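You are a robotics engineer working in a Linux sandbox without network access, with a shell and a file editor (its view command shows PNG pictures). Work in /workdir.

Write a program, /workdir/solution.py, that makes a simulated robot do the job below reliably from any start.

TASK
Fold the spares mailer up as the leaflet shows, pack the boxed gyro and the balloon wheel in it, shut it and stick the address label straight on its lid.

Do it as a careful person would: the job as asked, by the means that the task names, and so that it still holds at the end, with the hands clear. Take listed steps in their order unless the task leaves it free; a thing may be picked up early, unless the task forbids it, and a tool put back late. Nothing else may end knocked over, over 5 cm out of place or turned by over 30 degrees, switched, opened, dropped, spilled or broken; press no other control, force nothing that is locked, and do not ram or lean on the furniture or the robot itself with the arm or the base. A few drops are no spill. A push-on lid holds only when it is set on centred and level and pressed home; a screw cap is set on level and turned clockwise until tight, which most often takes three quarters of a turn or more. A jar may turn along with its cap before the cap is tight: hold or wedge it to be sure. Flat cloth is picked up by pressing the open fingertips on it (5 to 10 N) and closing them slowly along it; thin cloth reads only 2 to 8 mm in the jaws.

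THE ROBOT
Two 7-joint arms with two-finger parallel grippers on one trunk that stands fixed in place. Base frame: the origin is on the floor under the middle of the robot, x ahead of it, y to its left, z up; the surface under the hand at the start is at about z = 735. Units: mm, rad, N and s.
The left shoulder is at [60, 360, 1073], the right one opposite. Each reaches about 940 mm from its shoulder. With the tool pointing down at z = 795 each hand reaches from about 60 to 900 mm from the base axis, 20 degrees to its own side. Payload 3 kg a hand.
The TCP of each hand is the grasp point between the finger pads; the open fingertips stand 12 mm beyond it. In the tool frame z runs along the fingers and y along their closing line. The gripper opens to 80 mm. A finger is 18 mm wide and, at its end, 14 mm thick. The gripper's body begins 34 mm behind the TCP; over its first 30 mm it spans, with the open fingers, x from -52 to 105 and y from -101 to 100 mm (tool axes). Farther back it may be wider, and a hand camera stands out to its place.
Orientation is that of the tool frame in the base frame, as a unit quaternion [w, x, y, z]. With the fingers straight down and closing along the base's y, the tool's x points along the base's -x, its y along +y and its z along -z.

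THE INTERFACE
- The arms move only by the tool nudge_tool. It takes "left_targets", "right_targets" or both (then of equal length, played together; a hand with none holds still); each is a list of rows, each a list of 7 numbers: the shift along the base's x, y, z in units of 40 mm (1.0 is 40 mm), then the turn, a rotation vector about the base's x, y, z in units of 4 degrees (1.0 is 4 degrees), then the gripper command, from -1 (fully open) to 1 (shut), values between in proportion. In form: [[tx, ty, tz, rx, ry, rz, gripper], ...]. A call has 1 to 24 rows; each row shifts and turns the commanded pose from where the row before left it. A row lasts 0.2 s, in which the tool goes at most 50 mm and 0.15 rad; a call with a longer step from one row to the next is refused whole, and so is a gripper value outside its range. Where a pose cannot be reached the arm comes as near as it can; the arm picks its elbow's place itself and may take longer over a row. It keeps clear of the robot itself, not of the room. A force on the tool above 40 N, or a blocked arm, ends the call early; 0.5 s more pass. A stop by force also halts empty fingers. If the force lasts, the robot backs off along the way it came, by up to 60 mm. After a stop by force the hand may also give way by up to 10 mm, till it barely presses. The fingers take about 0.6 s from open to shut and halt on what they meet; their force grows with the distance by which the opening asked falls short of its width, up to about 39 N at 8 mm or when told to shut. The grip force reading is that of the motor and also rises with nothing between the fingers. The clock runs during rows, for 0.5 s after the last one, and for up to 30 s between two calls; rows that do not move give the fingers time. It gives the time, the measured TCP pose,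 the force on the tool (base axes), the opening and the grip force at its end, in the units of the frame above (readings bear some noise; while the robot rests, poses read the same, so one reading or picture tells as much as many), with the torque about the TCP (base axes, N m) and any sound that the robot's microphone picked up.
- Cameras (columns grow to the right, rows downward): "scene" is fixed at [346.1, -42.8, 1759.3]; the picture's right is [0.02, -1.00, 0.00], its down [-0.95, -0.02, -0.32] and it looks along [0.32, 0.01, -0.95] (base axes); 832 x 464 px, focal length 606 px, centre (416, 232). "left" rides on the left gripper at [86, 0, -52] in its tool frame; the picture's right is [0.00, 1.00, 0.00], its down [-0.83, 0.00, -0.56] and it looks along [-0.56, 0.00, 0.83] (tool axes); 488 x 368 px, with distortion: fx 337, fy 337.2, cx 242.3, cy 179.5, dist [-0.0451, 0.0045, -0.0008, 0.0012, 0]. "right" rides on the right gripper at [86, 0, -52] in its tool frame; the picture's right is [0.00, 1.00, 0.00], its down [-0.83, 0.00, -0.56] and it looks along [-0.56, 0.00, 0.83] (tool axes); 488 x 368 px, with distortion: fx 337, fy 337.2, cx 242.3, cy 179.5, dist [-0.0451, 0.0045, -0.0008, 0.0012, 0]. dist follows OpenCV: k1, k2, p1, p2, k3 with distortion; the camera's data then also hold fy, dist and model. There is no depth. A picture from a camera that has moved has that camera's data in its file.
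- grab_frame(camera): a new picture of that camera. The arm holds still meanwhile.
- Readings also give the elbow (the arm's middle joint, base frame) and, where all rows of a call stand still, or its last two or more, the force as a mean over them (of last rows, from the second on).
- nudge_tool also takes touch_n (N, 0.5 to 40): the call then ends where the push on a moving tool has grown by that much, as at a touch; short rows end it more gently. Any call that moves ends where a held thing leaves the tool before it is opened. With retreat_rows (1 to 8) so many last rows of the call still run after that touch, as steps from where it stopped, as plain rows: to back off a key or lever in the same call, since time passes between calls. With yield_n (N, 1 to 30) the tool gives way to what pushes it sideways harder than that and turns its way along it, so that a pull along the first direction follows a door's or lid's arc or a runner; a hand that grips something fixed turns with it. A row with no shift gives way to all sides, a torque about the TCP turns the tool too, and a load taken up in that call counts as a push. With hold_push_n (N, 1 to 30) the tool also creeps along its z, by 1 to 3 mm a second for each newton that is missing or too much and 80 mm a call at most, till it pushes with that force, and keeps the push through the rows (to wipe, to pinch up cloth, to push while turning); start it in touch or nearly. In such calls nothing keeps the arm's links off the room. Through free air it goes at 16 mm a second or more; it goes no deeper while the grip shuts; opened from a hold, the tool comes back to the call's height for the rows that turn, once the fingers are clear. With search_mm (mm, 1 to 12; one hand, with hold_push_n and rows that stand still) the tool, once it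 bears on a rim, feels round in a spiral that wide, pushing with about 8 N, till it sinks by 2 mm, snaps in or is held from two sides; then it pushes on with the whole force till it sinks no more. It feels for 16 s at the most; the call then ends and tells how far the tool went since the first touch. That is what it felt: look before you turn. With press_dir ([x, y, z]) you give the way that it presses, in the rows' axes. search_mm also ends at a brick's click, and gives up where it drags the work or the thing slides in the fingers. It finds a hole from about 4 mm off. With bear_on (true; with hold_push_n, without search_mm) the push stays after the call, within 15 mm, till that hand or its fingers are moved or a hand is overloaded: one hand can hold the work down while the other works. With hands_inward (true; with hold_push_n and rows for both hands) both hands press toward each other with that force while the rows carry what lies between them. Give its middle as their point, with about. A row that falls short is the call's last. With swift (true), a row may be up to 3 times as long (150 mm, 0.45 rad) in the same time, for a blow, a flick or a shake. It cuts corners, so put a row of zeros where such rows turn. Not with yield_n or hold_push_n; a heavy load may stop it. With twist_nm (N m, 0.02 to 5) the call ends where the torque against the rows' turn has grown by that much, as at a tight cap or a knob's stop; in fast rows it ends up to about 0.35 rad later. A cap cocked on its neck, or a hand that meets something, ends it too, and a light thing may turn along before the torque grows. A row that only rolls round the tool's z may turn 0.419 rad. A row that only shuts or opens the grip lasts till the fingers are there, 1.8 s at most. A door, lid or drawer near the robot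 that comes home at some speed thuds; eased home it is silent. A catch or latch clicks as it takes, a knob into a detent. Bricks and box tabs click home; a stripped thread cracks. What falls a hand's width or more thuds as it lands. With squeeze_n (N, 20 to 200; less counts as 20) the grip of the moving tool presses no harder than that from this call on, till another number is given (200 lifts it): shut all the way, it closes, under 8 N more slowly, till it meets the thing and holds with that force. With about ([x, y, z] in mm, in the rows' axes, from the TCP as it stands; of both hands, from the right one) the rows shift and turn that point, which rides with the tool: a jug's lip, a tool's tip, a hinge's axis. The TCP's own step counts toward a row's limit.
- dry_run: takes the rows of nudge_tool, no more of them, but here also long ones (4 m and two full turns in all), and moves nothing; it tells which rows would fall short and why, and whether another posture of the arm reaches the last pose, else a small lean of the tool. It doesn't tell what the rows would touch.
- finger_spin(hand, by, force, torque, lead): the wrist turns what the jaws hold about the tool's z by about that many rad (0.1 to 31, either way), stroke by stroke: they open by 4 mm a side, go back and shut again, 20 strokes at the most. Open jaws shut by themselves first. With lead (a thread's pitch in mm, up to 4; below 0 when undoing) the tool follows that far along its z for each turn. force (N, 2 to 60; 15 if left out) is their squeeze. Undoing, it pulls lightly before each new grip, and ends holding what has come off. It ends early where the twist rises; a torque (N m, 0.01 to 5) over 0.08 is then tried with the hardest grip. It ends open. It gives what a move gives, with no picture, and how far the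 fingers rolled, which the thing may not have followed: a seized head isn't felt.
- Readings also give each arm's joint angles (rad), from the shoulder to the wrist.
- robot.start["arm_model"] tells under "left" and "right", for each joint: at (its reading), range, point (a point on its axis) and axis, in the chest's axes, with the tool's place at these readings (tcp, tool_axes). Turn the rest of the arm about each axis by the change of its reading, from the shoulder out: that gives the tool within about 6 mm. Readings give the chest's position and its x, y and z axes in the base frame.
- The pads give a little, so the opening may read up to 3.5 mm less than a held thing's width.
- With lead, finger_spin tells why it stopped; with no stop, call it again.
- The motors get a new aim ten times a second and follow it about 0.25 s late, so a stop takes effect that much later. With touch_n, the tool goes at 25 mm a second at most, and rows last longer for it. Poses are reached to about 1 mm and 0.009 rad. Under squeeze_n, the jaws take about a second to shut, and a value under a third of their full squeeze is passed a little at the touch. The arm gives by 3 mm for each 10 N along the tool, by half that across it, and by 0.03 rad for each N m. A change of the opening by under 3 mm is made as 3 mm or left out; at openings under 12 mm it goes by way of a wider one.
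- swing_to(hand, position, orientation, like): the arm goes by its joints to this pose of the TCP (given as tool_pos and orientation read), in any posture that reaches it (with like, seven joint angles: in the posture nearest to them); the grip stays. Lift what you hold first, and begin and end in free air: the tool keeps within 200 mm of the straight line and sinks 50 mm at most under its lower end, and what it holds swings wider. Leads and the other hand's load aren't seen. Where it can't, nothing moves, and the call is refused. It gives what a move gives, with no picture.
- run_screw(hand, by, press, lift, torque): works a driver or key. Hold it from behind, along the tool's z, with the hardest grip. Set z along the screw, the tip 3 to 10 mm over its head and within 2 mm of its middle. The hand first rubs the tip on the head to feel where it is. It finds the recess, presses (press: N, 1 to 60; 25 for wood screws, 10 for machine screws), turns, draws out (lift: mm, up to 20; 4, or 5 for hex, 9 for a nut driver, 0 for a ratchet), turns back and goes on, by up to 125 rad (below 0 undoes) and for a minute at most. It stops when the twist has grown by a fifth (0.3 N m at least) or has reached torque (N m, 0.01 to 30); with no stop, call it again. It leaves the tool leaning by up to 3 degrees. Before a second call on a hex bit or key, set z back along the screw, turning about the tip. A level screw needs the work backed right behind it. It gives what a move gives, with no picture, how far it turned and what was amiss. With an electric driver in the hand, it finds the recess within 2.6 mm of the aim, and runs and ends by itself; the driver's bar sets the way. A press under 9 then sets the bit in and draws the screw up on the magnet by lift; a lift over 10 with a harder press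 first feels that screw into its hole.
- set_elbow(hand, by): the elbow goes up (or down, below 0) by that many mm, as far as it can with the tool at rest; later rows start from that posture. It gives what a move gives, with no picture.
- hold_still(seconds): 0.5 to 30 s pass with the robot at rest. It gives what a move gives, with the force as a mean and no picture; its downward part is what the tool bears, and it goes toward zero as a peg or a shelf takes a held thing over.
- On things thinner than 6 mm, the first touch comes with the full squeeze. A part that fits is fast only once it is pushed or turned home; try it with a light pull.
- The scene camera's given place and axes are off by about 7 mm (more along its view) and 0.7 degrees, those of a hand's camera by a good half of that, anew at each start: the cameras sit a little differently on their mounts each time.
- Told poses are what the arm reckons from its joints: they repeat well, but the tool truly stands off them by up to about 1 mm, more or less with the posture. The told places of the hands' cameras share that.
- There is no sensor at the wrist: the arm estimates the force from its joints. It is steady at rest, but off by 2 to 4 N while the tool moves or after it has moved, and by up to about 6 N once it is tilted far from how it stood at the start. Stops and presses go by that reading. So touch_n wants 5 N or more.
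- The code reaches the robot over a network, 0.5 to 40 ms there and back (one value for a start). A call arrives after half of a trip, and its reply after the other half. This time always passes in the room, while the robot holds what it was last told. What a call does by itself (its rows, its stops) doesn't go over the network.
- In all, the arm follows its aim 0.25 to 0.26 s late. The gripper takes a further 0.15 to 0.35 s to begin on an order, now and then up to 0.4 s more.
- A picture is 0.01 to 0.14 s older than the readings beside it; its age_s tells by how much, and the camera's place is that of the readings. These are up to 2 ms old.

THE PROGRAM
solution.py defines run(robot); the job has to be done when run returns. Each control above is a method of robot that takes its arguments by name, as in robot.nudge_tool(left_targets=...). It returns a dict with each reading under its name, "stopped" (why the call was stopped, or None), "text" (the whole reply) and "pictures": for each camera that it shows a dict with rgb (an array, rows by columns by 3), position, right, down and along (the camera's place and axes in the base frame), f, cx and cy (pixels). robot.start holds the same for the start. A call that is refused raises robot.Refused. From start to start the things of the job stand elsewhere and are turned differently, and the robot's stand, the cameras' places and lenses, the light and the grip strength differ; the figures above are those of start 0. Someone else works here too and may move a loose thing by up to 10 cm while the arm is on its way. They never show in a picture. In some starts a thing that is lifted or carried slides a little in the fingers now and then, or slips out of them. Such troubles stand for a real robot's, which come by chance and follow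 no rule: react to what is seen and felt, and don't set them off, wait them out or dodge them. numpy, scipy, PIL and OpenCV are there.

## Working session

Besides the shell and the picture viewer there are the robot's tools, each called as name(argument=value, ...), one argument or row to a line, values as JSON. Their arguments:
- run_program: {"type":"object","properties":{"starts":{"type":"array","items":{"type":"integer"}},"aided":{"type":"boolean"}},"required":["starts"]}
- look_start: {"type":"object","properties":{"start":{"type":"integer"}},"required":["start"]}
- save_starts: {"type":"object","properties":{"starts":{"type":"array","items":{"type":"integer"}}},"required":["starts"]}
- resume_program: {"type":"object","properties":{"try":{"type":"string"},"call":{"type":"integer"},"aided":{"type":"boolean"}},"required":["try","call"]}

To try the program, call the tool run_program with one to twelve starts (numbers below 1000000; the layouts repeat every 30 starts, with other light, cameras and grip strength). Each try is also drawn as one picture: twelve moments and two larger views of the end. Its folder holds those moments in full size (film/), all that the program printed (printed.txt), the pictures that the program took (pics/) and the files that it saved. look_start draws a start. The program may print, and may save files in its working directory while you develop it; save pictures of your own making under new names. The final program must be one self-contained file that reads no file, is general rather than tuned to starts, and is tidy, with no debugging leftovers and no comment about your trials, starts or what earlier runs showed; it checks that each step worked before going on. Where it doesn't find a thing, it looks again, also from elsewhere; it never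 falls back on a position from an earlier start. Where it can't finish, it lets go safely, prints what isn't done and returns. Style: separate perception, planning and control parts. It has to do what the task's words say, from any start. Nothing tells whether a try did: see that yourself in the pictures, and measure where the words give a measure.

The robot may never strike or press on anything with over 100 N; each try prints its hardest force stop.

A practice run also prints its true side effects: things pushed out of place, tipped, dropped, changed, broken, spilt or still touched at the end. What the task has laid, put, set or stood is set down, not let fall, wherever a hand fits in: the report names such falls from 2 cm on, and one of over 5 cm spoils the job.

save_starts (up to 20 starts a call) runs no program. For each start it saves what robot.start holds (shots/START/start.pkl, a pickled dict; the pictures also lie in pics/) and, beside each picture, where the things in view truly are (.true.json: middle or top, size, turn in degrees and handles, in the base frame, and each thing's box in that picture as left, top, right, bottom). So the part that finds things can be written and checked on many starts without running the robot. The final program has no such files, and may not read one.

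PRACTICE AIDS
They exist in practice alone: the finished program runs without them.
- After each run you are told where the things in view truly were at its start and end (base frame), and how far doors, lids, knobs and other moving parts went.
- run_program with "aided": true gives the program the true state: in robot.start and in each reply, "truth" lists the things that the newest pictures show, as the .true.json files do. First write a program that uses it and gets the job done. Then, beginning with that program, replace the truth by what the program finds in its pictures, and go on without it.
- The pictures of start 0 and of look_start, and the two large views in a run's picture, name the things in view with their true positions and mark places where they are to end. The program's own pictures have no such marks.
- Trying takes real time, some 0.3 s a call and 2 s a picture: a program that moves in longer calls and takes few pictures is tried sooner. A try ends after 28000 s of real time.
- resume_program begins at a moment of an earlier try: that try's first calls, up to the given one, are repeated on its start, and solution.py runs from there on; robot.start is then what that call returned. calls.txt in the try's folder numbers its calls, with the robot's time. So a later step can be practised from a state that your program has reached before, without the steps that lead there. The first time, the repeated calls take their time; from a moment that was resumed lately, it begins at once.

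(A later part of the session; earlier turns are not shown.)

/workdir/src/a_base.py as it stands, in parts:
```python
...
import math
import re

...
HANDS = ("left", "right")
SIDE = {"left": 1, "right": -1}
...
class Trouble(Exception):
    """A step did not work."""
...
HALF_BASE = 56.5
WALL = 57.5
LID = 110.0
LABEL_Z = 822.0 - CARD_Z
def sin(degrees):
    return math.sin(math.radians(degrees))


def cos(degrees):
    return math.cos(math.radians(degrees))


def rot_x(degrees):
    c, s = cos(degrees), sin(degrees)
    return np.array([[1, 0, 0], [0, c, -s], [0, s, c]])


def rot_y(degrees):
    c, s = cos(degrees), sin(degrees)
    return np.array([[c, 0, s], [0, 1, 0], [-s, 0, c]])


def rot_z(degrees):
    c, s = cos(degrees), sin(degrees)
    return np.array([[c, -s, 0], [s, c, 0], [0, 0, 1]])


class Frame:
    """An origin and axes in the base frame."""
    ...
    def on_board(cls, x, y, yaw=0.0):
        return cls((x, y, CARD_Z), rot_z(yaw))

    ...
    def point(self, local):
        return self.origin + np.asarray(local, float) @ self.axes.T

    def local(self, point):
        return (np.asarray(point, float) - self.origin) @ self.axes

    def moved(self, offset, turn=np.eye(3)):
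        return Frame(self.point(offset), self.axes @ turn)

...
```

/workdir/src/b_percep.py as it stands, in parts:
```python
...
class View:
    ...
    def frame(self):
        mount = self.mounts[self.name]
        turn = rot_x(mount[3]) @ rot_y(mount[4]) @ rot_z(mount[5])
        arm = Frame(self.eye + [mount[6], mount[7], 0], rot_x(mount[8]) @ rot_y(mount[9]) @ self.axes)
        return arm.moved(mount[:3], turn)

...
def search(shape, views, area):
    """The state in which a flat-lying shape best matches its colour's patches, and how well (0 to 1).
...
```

```bash
cd /workdir; cat > src/d_control.py <<'E'


# ------------------------------------------------------------------- control

class Slipped(Trouble):
    """What a hand carried has left its fingers."""


class Pose(NamedTuple):
    position: np.ndarray
    axes: np.ndarray
    opening: float


class Leg:
    """Poses to pass in one motion, by at most step mm and turn degrees in a row of 0.2 s."""

    def __init__(self, *poses, step=45.0, turn=8.0):
        self.poses, self.step, self.turn = poses, step, turn

    def rows_between(self, a, b):
        turn = math.degrees(Rotation.from_matrix(b.axes @ a.axes.T).magnitude())
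        shift = np.linalg.norm(b.position - a.position)
        return max(1, math.ceil(shift / self.step), math.ceil(turn / self.turn))


GENTLE = 1.7


def between(a, b, count):
    turning = Slerp([0, 1], Rotation.from_matrix([a.axes, b.axes]))
    return [Pose(a.position + (b.position - a.position) * share, turning(share).as_matrix(), b.opening)
            for share in np.arange(1, count + 1) / count]


class Arms:
    """Moves the hands through poses and keeps track of where each one is told to be."""

    ROWS_IN_A_CALL = 24

    def __init__(self, robot):
        self.robot, self.reading = robot, robot.start
        self.aim = {hand: self.reached(hand) for hand in HANDS}

    def reached(self, hand):
        w, x, y, z = self.reading[f"{hand}_orientation"]
        return Pose(np.array(self.reading[f"{hand}_tool_pos"], float),
                    Rotation.from_quat([x, y, z, w]).as_matrix(), self.width(hand))

    def width(self, hand):
        return float(self.reading[f"{hand}_gripper_width"])

    def force(self, hand):
        return float(np.linalg.norm(self.reading[f"{hand}_wrist_force"]))

    def wait(self, seconds):
        self._call(self.robot.hold_still, seconds=seconds)

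    def shoot(self, camera):
        return self.robot.grab_frame(camera=camera)["pictures"][camera]

    def move(self, hand, *legs, **options):
        for leg in legs:
            self.move_both({hand: leg}, **options)

    def move_both(self, legs, carrying=False, **options):
        """Run one leg for each hand named; they pass their poses at the same moments."""
        paths = {hand: [self.aim[hand]] for hand in legs}
        for poses in zip(*(leg.poses for leg in legs.values())):
            targets = dict(zip(legs, poses))
            count = max(legs[hand].rows_between(paths[hand][-1], targets[hand]) for hand in legs)
            for hand, path in paths.items():
                path += between(path[-1], targets[hand], count)
        self._play({hand: path[1:] for hand, path in paths.items()}, carrying, options)

    def grip(self, hand, opening, **options):
        self.move(hand, Leg(self.aim[hand]._replace(opening=opening)), **options)

    def swing(self, hand, pose, posture):
        """Go to a pose in free air by the joints, in the posture nearest to the given one."""
        x, y, z, w = Rotation.from_matrix(pose.axes).as_quat().tolist()
        self._call(self.robot.swing_to, hand=hand, position=pose.position.tolist(),
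                   orientation=[w, x, y, z], like=list(posture))
        self._take_over(hand)
        if self.reading["stopped"]:
            raise Trouble(f"the {hand} arm {self.reading['stopped']}")

    def _call(self, control, **arguments):
        try:
            self.reading = control(**arguments)
        except self.robot.Refused as refusal:
            raise Trouble(f"a move was refused: {refusal}") from refusal

    def _take_over(self, hand):
        self.aim[hand] = self.reached(hand)._replace(opening=self.aim[hand].opening)

    def _rows(self, hand, poses):
        rows = []
        for a, b in zip([self.aim[hand]] + poses, poses):
            turn = np.degrees(Rotation.from_matrix(b.axes @ a.axes.T).as_rotvec())
            rows.append([*((b.position - a.position) / 40).tolist(), *(turn / 4).tolist(),
                         float(np.clip(1 - b.opening / 40, -1, 1))])
        return rows

    def _play(self, paths, carrying, options):
        done, total = 0, len(next(iter(paths.values())))
        while done < total:
            part = {hand: path[done:done + self.ROWS_IN_A_CALL] for hand, path in paths.items()}
            rows = {f"{hand}_targets": self._rows(hand, poses) for hand, poses in part.items()}
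            self._call(self.robot.nudge_tool, **rows, **options)
            self.aim.update({hand: poses[-1] for hand, poses in part.items()})
            why = self.reading["stopped"]
            if not why:
                self._check_arrival(paths)
                done += self.ROWS_IN_A_CALL
                continue
            resting = {hand: self.aim[hand] for hand in HANDS if hand not in paths}
            for hand in HANDS:
                self._take_over(hand)
            self._resume_holding(resting)
            if "left the tool" not in why:
                if "touch_n" in options and "blocked" not in why:
                    return
                raise Trouble(why.split(";")[0])
            if carrying:
                raise Slipped("it slipped out of the fingers")
            row = re.search(r"row (\d+)", why)
            done = min(done + (max(1, int(row.group(1)) - 1) if row else self.ROWS_IN_A_CALL), total - 1)

    def _resume_holding(self, resting):
        """A stop relaxes both arms, so a hand that was holding the work down has to press again."""
        for hand, pose in resting.items():
            if np.linalg.norm(pose.position - self.aim[hand].position) > 1.5:
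                self.move(hand, Leg(pose, step=GENTLE))

    def _check_arrival(self, hands):
        for hand in hands:
            if np.linalg.norm(self.reached(hand).position - self.aim[hand].position) > 22:
                self._take_over(hand)
                raise Trouble(f"the {hand} hand fell short of its pose")
E
cat > src/e_plan.py <<'E'


# ------------------------------------------------------------------ planning

DOWN = np.diag([-1.0, 1.0, -1.0])
OPEN, SHUT = 80.0, 0.0
LABEL_POSTURE = (-0.4, 0.8, 1.06, 2.3, -2.26, 1.04, 0.65)


def elbow_out(spin):
    """Joint angles that keep an arm's elbow away from the other arm."""
    return (-0.25, 0.8, 0.8, 2.1, -0.95, 0.65, 0.85 - math.radians(spin))


class Plan:
    """Poses of one hand in a frame, mirrored so that v counts toward the hand's own side."""

    def __init__(self, frame, hand):
        self.frame, self.hand, self.side = frame, hand, SIDE[hand]

    def at(self, u, v, z, opening, spin=0, back=0, out=0, point=(0, 0, 12)):
        """The pose that puts a point of the tool at u, v, z.

        From pointing down with its camera toward the robot, the hand spins its camera to its own
        side, then leans away from the robot (back) and to its own side (out).
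        """
        side = self.side
        axes = self.frame.axes @ rot_x(-side * out) @ rot_y(back) @ rot_z(-side * spin) @ DOWN
        offset = axes @ (point[0], side * point[1], point[2])
        return Pose(self.frame.point((u, side * v, z)) - offset, axes, opening)

    def shifted(self, pose, u, v, z):
        return pose._replace(position=pose.position + self.frame.axes @ (u, self.side * v, z))


class LookPlan(Plan):
    """Places for a hand's camera."""

    def overviews(self):
        return [self.at(-10, 190, 380, OPEN, back=15), self.at(10, 330, 330, OPEN, back=10),
                self.at(90, 150, 380, OPEN, back=15), self.at(-50, 250, 300, OPEN, back=20)]

    def calibration(self):
        return [self.at(70, 190, 260, OPEN, 90, out=-15), self.corner(),
                self.at(-10, 140, 260, OPEN, back=15)]

    def corner(self):
        return self.at(-20, 190, 170, OPEN, 40)

    def beside(self):
        return self.at(10, 210, 190, OPEN, 90)

    def above(self, height=200):
        return self.at(-30, 0, height, OPEN, back=5)


class PushPlan(Plan):
    """Sliding the flat blank with shut fingertips against its edges."""

    def _tip(self, edge, gap, z):
        return self.at(edge * (66 + gap), 185, z, SHUT, spin=-90)

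    def edge_toward(self, goal):
        """1 if this side has to be pushed on its rear edge to reach the goal, -1 for its front edge."""
        return 1 if goal.local(self.frame.point((0, self.side * 185, 0)))[0] > -3 else -1

    def hover(self, goal):
        return Leg(self._tip(self.edge_toward(goal), 8, 120), self._tip(self.edge_toward(goal), 8, 50))

    def lengthwise(self, goal):
        edge, end = self.edge_toward(goal), PushPlan(goal, self.hand)
        return [Leg(self._tip(edge, 8, 4), step=15), Leg(self._tip(edge, 8, -1.5), step=GENTLE),
                Leg(end._tip(edge, 0, -1.5), step=5), Leg(end._tip(edge, 5, 0), end._tip(edge, 5, 120))]

    def inward(self, distance):
        def tip(v, z):
            return self.at(-25, v, z, SHUT)
        end = 237 - distance
        return [Leg(tip(246, 120), tip(246, 4)), Leg(tip(246, -1.5), step=GENTLE),
                Leg(tip(end, -1.5), step=5), Leg(tip(end + 5, 0), tip(end + 5, 120))]


class BackWallPlan(Plan):
    """Creasing the back wall: one hand works from the front and one from the rear."""

    def _pin(self, z):
        return self.at(101, 60, z, SHUT, 180, 25, 10, (7, -10, 12))

    def to_pin(self):
        return Leg(self.at(90, 150, 120, SHUT, 60), self._pin(60), self._pin(6))

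    def pin(self):
        return Leg(self._pin(-6), step=GENTLE)

    def unpin(self):
        return Leg(self.at(110, 70, 40, SHUT, 180, 15, 10), self.at(150, 120, 200, SHUT, 180),
                   self.at(205, 160, 205, OPEN, 165))

    def to_front_edge(self):
        return Leg(self.at(-120, 120, 120, SHUT, back=-10), self.at(-135, 75, 60, SHUT, back=-24),
                   self.at(-121, 75, 0, SHUT, back=-24, point=(-9, 0, -18)))

    def _under_base(self, angle):
        out = np.clip((angle - 20) / 2, 0, 20)
        radius, u, along = (170.5, 56.5, -10) if angle < 66 else (148, 55, 12)
        return self.at(u - radius * cos(angle), 75, radius * sin(angle), SHUT, 0, -24, out, (-9, 0, along))

    def lift_base(self):
        return [Leg(*map(self._under_base, (0, 2, 4, 7, 10, 14, 20)), step=8),
                Leg(*map(self._under_base, range(30, 81, 10))), Leg(*map(self._under_base, (90, 103)))]

    def lower_base(self):
        return Leg(*map(self._under_base, (90, 80, 70, 60, 50, 45)))

    def _over_base(self, u, z):
        return self.at(u, 40, z, SHUT, back=-5)

    def around_base(self):
        return Leg(self.at(-100, 75, 90, SHUT, 0, -15, 10), self._over_base(-115, 175),
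                   self._over_base(-40, 175))

    def tip_base_down(self):
        """Laying the base flat again raises the back wall and the lid."""
        arc = [self._over_base(56.5 - 150 * cos(a), 150 * sin(a) + 4) for a in (60, 50, 40, 30, 20, 10, 3)]
        return [Leg(*arc, step=20), self.off_base()]

    def _on_base(self, z):
        return self.at(-48, 0, z, OPEN, back=-20, point=(7, 0, 12))

    def to_base(self):
        return Leg(self._on_base(40), self._on_base(6))

    def hold_base(self):
        return Leg(self._on_base(-9), step=GENTLE)

    def off_base(self):
        return Leg(self.at(-70, 20, 50, OPEN, back=-15), self.at(-70, 150, 170, OPEN, 40))

    def _behind(self, u, z, back, spin=180, v=99, out=10):
        return self.at(u, v, z, OPEN, spin, back, out, (-9, 46, 12))

    def _on_wall(self, angle):
        return self._behind(56.5 + 46 * cos(angle) + 1.5 * sin(angle), 46 * sin(angle) - 1.5 * cos(angle),
                            25, 180, np.interp(angle, (100, 125), (99, 78)),
                            np.interp(angle, (105, 135), (10, 2)))

    def to_rear(self):
        return Leg(self._behind(228, 170, 0, 160, 105), self._behind(228, 40, 0, 160, 105))

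    def overfold(self):
        return [Leg(self._behind(195, 35, 5, 170), self._behind(150, 35, 18), self._behind(100, 42, 25),
                    self._on_wall(80), self._on_wall(90), step=22),
                Leg(*map(self._on_wall, (100, 110, 120, 135)), step=6),
                Leg(*map(self._on_wall, (145, 150, 155, 160)), step=2.5)]

    def overfold_to(self, angle):
        return Leg(self._on_wall(angle), step=GENTLE)

    def release(self):
        return [Leg(*map(self._on_wall, (135, 125, 110, 95)), step=12),
                Leg(self._behind(110, 50, 20), self._behind(160, 80, 10), step=20),
                Leg(self.at(185, 170, 260, OPEN, 180), self.at(70, 220, 240, OPEN, 90))]


class FrontWallPlan(Plan):
    """Raising the front wall, and holding the box by it."""

    def _on_base(self, z):
        return self.at(-10, 85, z, OPEN, -12)

    def to_base(self):
        return Leg(self.at(-10, 150, 220, OPEN, -12), self._on_base(100), self._on_base(5))

    def hold_base(self):
        return Leg(self._on_base(-11), step=GENTLE)

    def off_base(self):
        return Leg(self.at(-10, 120, 90, OPEN, -12), LookPlan(self.frame, self.hand).corner())

    def _at_edge(self, angle):
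        return self.at(-56.5 - 57.5 * cos(angle), 80, 57.5 * sin(angle), 44, 90, -24, point=(0, -22, 0))

    def to_edge(self):
        edge = self._at_edge(0)
        return Leg(self.shifted(edge, -15, 10, 120), self.shifted(edge, -15, 0, 60),
                   self.shifted(edge, -8, 0, 30))

    def astride(self, opening, z=30.0):
        return self.at(-56.5 + 0.03 * z, 80 if self.hand == "left" else 68, z, opening, 90, 2)

    def raise_wall(self):
        return [Leg(self.shifted(self._at_edge(0), -6, 0, 0), step=15),
                Leg(*map(self._at_edge, (0, 5, 10, 20, 30, 45, 60, 70)), step=8),
                Leg(self.astride(44), step=8), Leg(self.astride(SHUT))]

    def take(self):
        return [Leg(self.at(-60, 140, 110, 40, 90), self.astride(40, 80), self.astride(40)),
                Leg(self.astride(SHUT))]

    def slide(self):
        return [Leg(self.astride(SHUT, 30.5), step=6), Leg(self.astride(SHUT, 26), step=GENTLE)]

    def let_go(self):
        return [Leg(self.astride(40, 28)), Leg(self.astride(40, 90), self.at(-50, 190, 130, OPEN, 90))]


class SideWallPlan(Plan):
    """Folding in the two ears of one side, then rolling its wall over them into the slots."""

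    EAR_OVERFOLD = 158

    def _hook(self, u, v, opening=OPEN, raised=0):
        return self.at(u, v, np.interp(u, (30, 97), (22, 30)), opening, 90,
                       np.interp(u, (50, 97), (0, -11)), 30, (0, opening / 2, 12 + raised))

    def _back_ear(self, angle, z=None):
        z = np.interp(angle, (20, 70, 100, 150), (34, 32, 22, 12)) if z is None else z
        along = np.interp(angle, (70, 95), (0, 12))
        return self.at(58 - 42 * sin(angle) + 1.5 * cos(angle), 95 + 42 * cos(angle) + 1.5 * sin(angle),
                       z + 0.85 * (12 - along), OPEN, 0, np.interp(angle, (20, 90), (-30, -22)), 0,
                       (np.interp(angle, (80, 100), (9, -9)), -53, along))

    def _front_ear(self, angle):
        return self.at(-56.5 + 35 * sin(angle) - 1.5 * cos(angle), 95 + 35 * cos(angle) + 1.5 * sin(angle),
                       25, OPEN, 0, np.interp(angle, (70, 110), (-8, 4)), 0,
                       (np.interp(angle, (80, 100), (-9, 9)), -53, 12))

    def fold_back_ear(self):
        start, hooked = self._back_ear(8), self._hook(55, 137, 50)
        return [Leg(self._hook(97, 150, raised=70), self._hook(97, 138), step=30),
                Leg(self._hook(55, 137), hooked, hooked, hooked, self._hook(20, 134, 50), step=15),
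                Leg(self._hook(35, 137, 50), self._hook(40, 150, 50, 45), self.shifted(start, -25, 40, 25),
                    self.shifted(start, 0, 25, 0), start, step=30),
                Leg(*map(self._back_ear, (25, 40, 55, 70, 80, 90, 100)), step=20),
                Leg(*map(self._back_ear, np.linspace(100, self.EAR_OVERFOLD, 6)[1:]), step=8)]

    def leave_back_ear(self):
        arc = [self._back_ear(angle, 12) for angle in (140, 125, 110, 95)]
        return [Leg(*arc, self.shifted(arc[-1], -5, 25, 0), step=12),
                Leg(self.shifted(self._back_ear(70), -10, 40, 10))]

    def fold_front_ear(self):
        start = self._front_ear(0)
        return [Leg(self.shifted(start, 40, 35, 55)),
                Leg(self.shifted(start, 20, 35, 0), self.shifted(start, -8, 35, 0),
                    self.shifted(start, -8, 0, 0), step=30),
                Leg(*map(self._front_ear, np.linspace(0, self.EAR_OVERFOLD, 13)), step=20)]

    def leave_front_ear(self):
        arc = [self._front_ear(angle) for angle in (140, 125, 110, 95, 80, 70)]
        return [Leg(*arc, self.shifted(arc[-1], 10, 30, 10), step=20)]

    def right_back_wall(self):
        """Dragging the top of the back ear forward stands the back wall fully upright."""
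        def tip(u, z):
            return self.at(u, 93, z, SHUT, back=-15, point=(9, 0, 12))
        return [Leg(tip(34, 80), tip(39, 64)), Leg(tip(38, 56.5), tip(26, 51.5), tip(22, 51.5), step=2),
                Leg(tip(21, 62), step=4), Leg(tip(0, 85))]

    def _finger(self, v, z, out, opening=SHUT, face=13):
        """The inner finger's tip at v, z: its outer face, or with face=0 its pad."""
        return self.at(0, v, z, opening, out=out, point=(0, -opening / 2 - face, 12))

    def raise_wall(self):
        curl = [(216.5, 3, 0), (215, 10, 8), (212.5, 19, 16), (207, 29, 22), (200, 36, 25), (178, 38, 25),
                (170, 52, 25)]
        return [Leg(self._finger(227, 60, 0), self._finger(227, 4, 0)),
                Leg(self._finger(227, -2, 0), self._finger(217, -2, 0), step=GENTLE),
                Leg(*(self._finger(*place) for place in curl), step=5),
                Leg(self._finger(158, 70, 25), self._finger(140, 86, 25), self._finger(120, 97, 25), step=10),
                Leg(self._finger(120, 97, 25, OPEN), self._finger(97, 103, 25, OPEN), step=8)]

    def over_sprung_wall(self):
        return [Leg(self._finger(97, 140, 25, OPEN), self._finger(97, 103, 25, OPEN), step=25)]

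    def _astride(self, z, opening, v=94.5):
        return self.at(0, v, z, opening)

    def roll_wall(self):
        arc = [self._finger(95 + 46 * cos(a), 61 + 46 * sin(a), 25, np.interp(a, (130, 165), (OPEN, 60)))
               for a in (105, 120, 135, 150, 165)]
        return [Leg(*arc, self._finger(50, 59, 25, 55, 0), step=10),
                Leg(self._finger(53, 38, 20, 49.5, 0), self._finger(68, 24, 8, 32, 0), step=5),
                Leg(self._astride(24, 22, 90), step=2),
                Leg(self._astride(24, SHUT, 93), self._astride(24, SHUT))]

    def lock_wall(self, pinch):
        """With the palm on the wall's top, one finger sweeps the tabs over their slots."""
        v = self.side * self.frame.local(pinch.position)[1]

        def palm(z, out):
            return self.at(0, v, z, 36, out=out, point=(0, -13, -34))
        loose = self._astride(24, 36)
        return [Leg(loose, loose, loose, palm(68, 15), step=10),
                Leg(palm(54, 15), palm(54, -14), step=GENTLE, turn=1.5),
                Leg(palm(54, -1), palm(49, -1), step=GENTLE, turn=3),
                Leg(self._astride(25, 36), self._astride(90, 60))]


class PackPlan(Plan):
    """Carrying a thing from the board into the box; the frame is the box's."""

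    def __init__(self, frame, hand, state, spin):
        super().__init__(frame, hand)
        self.thing = Plan(Frame.on_board(state["x"], state["y"]), hand)
        self.spin = spin

    def over_thing(self, z, opening=OPEN):
        return self.thing.at(0, 0, z, opening, self.spin)

    def carry(self, v):
        """Low over the board and wide of the lid's wing, then up and over the wall."""
        u_thing, v_thing, _ = self.frame.local(self.thing.frame.origin)
        wide = max(self.side * v_thing, 265)
        way = [self.over_thing(30, SHUT)]
        if u_thing > 10:
            way += [self.thing.shifted(way[0], 0, wide - self.side * v_thing, 0)]
        way += [self.at(-5, 265, 30, SHUT), self.at(-5, 225, 75, SHUT), self.at(2, v, 75, SHUT),
                self.at(2, v, 35, SHUT)]
        return Leg(*way, step=30)

    def set_down(self, v):
        return Leg(self.at(2, v, 15.5, SHUT), step=4)

    def withdraw(self, v, opening):
        return Leg(self.at(2, v, 100, opening), self.at(-15, 170, 130, OPEN))


class LidPlan(Plan):
    """Creasing the wings and the tuck flap, and shutting the lid.

    rise is the lid's angle above its shut place.
    """

    UPRIGHT = 95
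    TUCKED = 112

    def __init__(self, frame, hand):
        super().__init__(frame, hand)
        self.lid = Plan(frame.moved((HALF_BASE, 0, WALL), rot_y(self.UPRIGHT - 90)), hand)

    def _flap(self, rise, opening, above=0):
        return self.at(HALF_BASE - LID * cos(rise), 40, WALL + LID * sin(rise) + 22 + above, opening, 90)

    def over_flap(self, rise):
        return Leg(self.at(30, 170, 260, OPEN, 90), self._flap(rise, OPEN, 50))

    def pinch_flap(self, rise):
        return [Leg(self._flap(rise, OPEN), step=20), Leg(self._flap(rise, SHUT))]

    def stand_lid(self, rise):
        return Leg(*(self._flap(a, SHUT) for a in np.linspace(rise, self.UPRIGHT, 4)[1:]), step=8)

    def leave_flap(self):
        return [Leg(self._flap(self.UPRIGHT, 60)),
                Leg(self._flap(self.UPRIGHT, 60, 50), self.at(70, 170, 235, 66, 90, out=20))]

    def _wing(self, angle, beside=0, behind=0):
        radius = np.interp(angle, (0, 45, 80, 100, 170), (35, 35, 44, 33, 30))
        ahead = radius * sin(angle) - 1.5 * cos(angle) - behind
        opening = 66 if angle <= 100 else 2 * ahead - 3
        return self.lid.at(-ahead, 87 + radius * cos(angle) + 1.5 * sin(angle) + beside,
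                           np.interp(angle, (30, 110), (72, 56)), opening, 90, 0,
                           np.interp(angle, (20, 110), (48, 66)),
                           (-9, -opening / 2 - np.interp(angle, (80, 100), (14, 0)), 12))

    def beside_wing(self):
        return Leg(self.at(30, 230, 170, 66, 80, out=20), self._wing(0, 65, 22))

    def fold_wing(self):
        return [Leg(self._wing(0, 45, 22), self._wing(0, 0, 22), step=30),
                Leg(*map(self._wing, (0, 15, 30, 45, 60, 80, 100)), step=14),
                Leg(*map(self._wing, range(110, 161, 10)), step=8)]

    def pinch_wing(self, lower=0):
        return self.lid.at(-1.5, 57, 56 - lower, SHUT, 90, 0, 66, (-9, 0, 12))

    def leave_wing(self):
        return [Leg(*map(self._wing, (160, 145, 130, 115, 100)), self._wing(100, 25), step=8),
                Leg(self._wing(100, 70))]

    @staticmethod
    def _on_flap(rise, tuck, radius):
        """The flap's crease, and a point on the flap's outer face, as u and z."""
        crease = np.array([HALF_BASE - LID * cos(rise), WALL + LID * sin(rise)])
        slope = rise - tuck
        return crease, crease + [1.5 * sin(slope) - radius * cos(slope), 1.5 * cos(slope) + radius * sin(slope)]

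    def _tuck(self, tuck):
        u, z = self._on_flap(self.UPRIGHT, tuck, 35)[1]
        face = np.interp(self.UPRIGHT - tuck, (-10, 10), (0, 14))
        return self.at(u, 25, z, 70, 90, point=(0, -35 - face, 12))

    def _straddle(self, rise, tuck, radius, back, slack=0):
        """One fingertip on the flap and the other on the lid, which holds the crease between them."""
        crease, (u, z) = self._on_flap(rise, tuck, radius)
        normal = np.array([sin(rise), cos(rise)])
        opening = ((crease - (u, z)) @ normal + 1.5) / (normal @ (cos(back), -sin(back))) + slack
        return self.at(u, 25, z, opening, 90, back, point=(0, -opening / 2, 12))

    def fold_flap(self):
        return [Leg(self.at(75, 150, 240, 70, 90, out=15), self.shifted(self._tuck(0), 15, 40, 45),
                    self.shifted(self._tuck(0), 15, 0, 0)),
                Leg(*map(self._tuck, (0, 20, 40, 60, 75, 90, 105, self.TUCKED)), step=12),
                Leg(*(self._straddle(self.UPRIGHT, self.TUCKED, 35, 0, slack)
                      for slack in (30, 22, 14, 6, 2)), step=6)]

    def _on_side_wall(self, depth):
        return self.at(0, 99.5 - 0.27 * depth, 59.5 - depth, 70, 90, out=38, point=(-2, 0, 12))

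    def hold_side_wall(self):
        return [Leg(self.at(0, 170, 130, 70, 90, out=38), self._on_side_wall(-35), self._on_side_wall(-8),
                    step=25), Leg(self._on_side_wall(9), step=GENTLE)]

    def leave_side_wall(self):
        return Leg(self._on_side_wall(-40), step=10)

    def guide_flap_in(self):
        stages = [(85, 110, 35, -2), (65, 110, 35, -10), (47, 112, 35, -18), (40, 114, 35, -20),
                  (34, 116, 34, -21), (29, 116, 33, -22), (25, 116, 30, -22), (21, 114, 27, -22)]
        return [Leg(self._straddle(*stage), step=8) for stage in stages]

    def _on_lid(self, rise, back=-5, opening=76):
        return self.at(HALF_BASE - 76 * cos(rise) + 1.5 * sin(rise), 25,
                       WALL + 76 * sin(rise) + 1.5 * cos(rise), opening, 90, back, point=(0, opening / 2, 12))

    def push_lid_home(self):
        return [Leg(self._on_lid(21, -15, 70), step=6), Leg(*map(self._on_lid, (15, 10, 5)), step=3),
                Leg(*map(self._on_lid, (0, -3)), step=GENTLE)]

    def leave_lid(self):
        return Leg(self._on_lid(10), self._on_lid(30), step=8)


class LabelPlan(Plan):
    """Peeling the label off its feeder (in the label's frame) and laying it on the lid (in the box's)."""

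    PLACE = 20
    LID_TOP = 60
    FREE_LENGTH = 78
    LAID = 58

    def _pinch(self, u, v, z, opening):
        return self.at(u, v, z, opening, 90, -45)

    def before_feeder(self):
        return self._pinch(-85, 0, 130, 40)

    def reach(self):
        return [Leg(self._pinch(-65, 0, LABEL_Z + 4, 40)),
                Leg(self._pinch(-45, 0, LABEL_Z + 5, 40), self._pinch(-27, 0, LABEL_Z + 7, 40), step=8)]

    def peel(self):
        arc = [self._pinch(s - 21 - (s + 10) * cos(52), 0, LABEL_Z + (s + 10) * sin(52), SHUT)
               for s in (0, 15, 30, 45, 60, 72)]
        return [Leg(*arc, step=4), Leg(self._pinch(-20, 0, 170, SHUT), step=10)]

    def over_lid(self):
        return Leg(self._pinch(-10, self.PLACE, 150, SHUT), step=20)

    def _laying(self, laid, opening=SHUT):
        free = self.FREE_LENGTH - laid
        return self._pinch(45 - laid - free * cos(47), self.PLACE, self.LID_TOP + free * sin(47), opening)

    def lay(self):
        return [Leg(self._pinch(-4, self.PLACE, self.LID_TOP + 70, SHUT), step=20),
                Leg(self._pinch(-4, self.PLACE, self.LID_TOP + 59, SHUT), step=3),
                Leg(*map(self._laying, (10, 20, 30, 40, 50, self.LAID)), step=3)]

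    def release(self):
        end = self._laying(self.LAID, 12)
        return [Leg(self.shifted(end, 4, 0, 4)),
                Leg(self.shifted(end, -3, 0, 3), self.shifted(end, -22, 0, 3), step=2),
                Leg(self.shifted(end, -40, 0, 8), step=3), Leg(self.shifted(end, -60, 0, 70), step=13)]

    def _on_label(self, depth):
        spot = Plan(self.frame.moved((21, 12 - self.PLACE, self.LID_TOP), rot_z(-45)), self.hand)
        return spot.at(0, -0.3 * depth, -depth, SHUT, 90, out=45, point=(9, 0, 12))

    def hold_down(self):
        spot = self._on_label(0)
        return [Leg(self.shifted(spot, 50, 60, 90), self.shifted(spot, 15, 15, 25), self._on_label(-6), step=25),
                Leg(self._on_label(7), step=GENTLE)]

    def lift_off(self):
        spot = self._on_label(0)
        return Leg(self.shifted(spot, 15, 15, 25), self.shifted(spot, 30, 150, 100), step=25)

    def dab(self, u):
        """Both fingertips press one stretch of the label on, near its two long edges."""
        def tips(height):
            return self.at(u, self.PLACE, self.LID_TOP + height, 30)
        return [Leg(tips(15), tips(3), step=15), Leg(tips(-5), step=GENTLE), Leg(tips(15), step=10)]
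E
sed -i 's/^import re$/import re\nfrom typing import NamedTuple/' src/a_base.py
```

```text
(no output)
```

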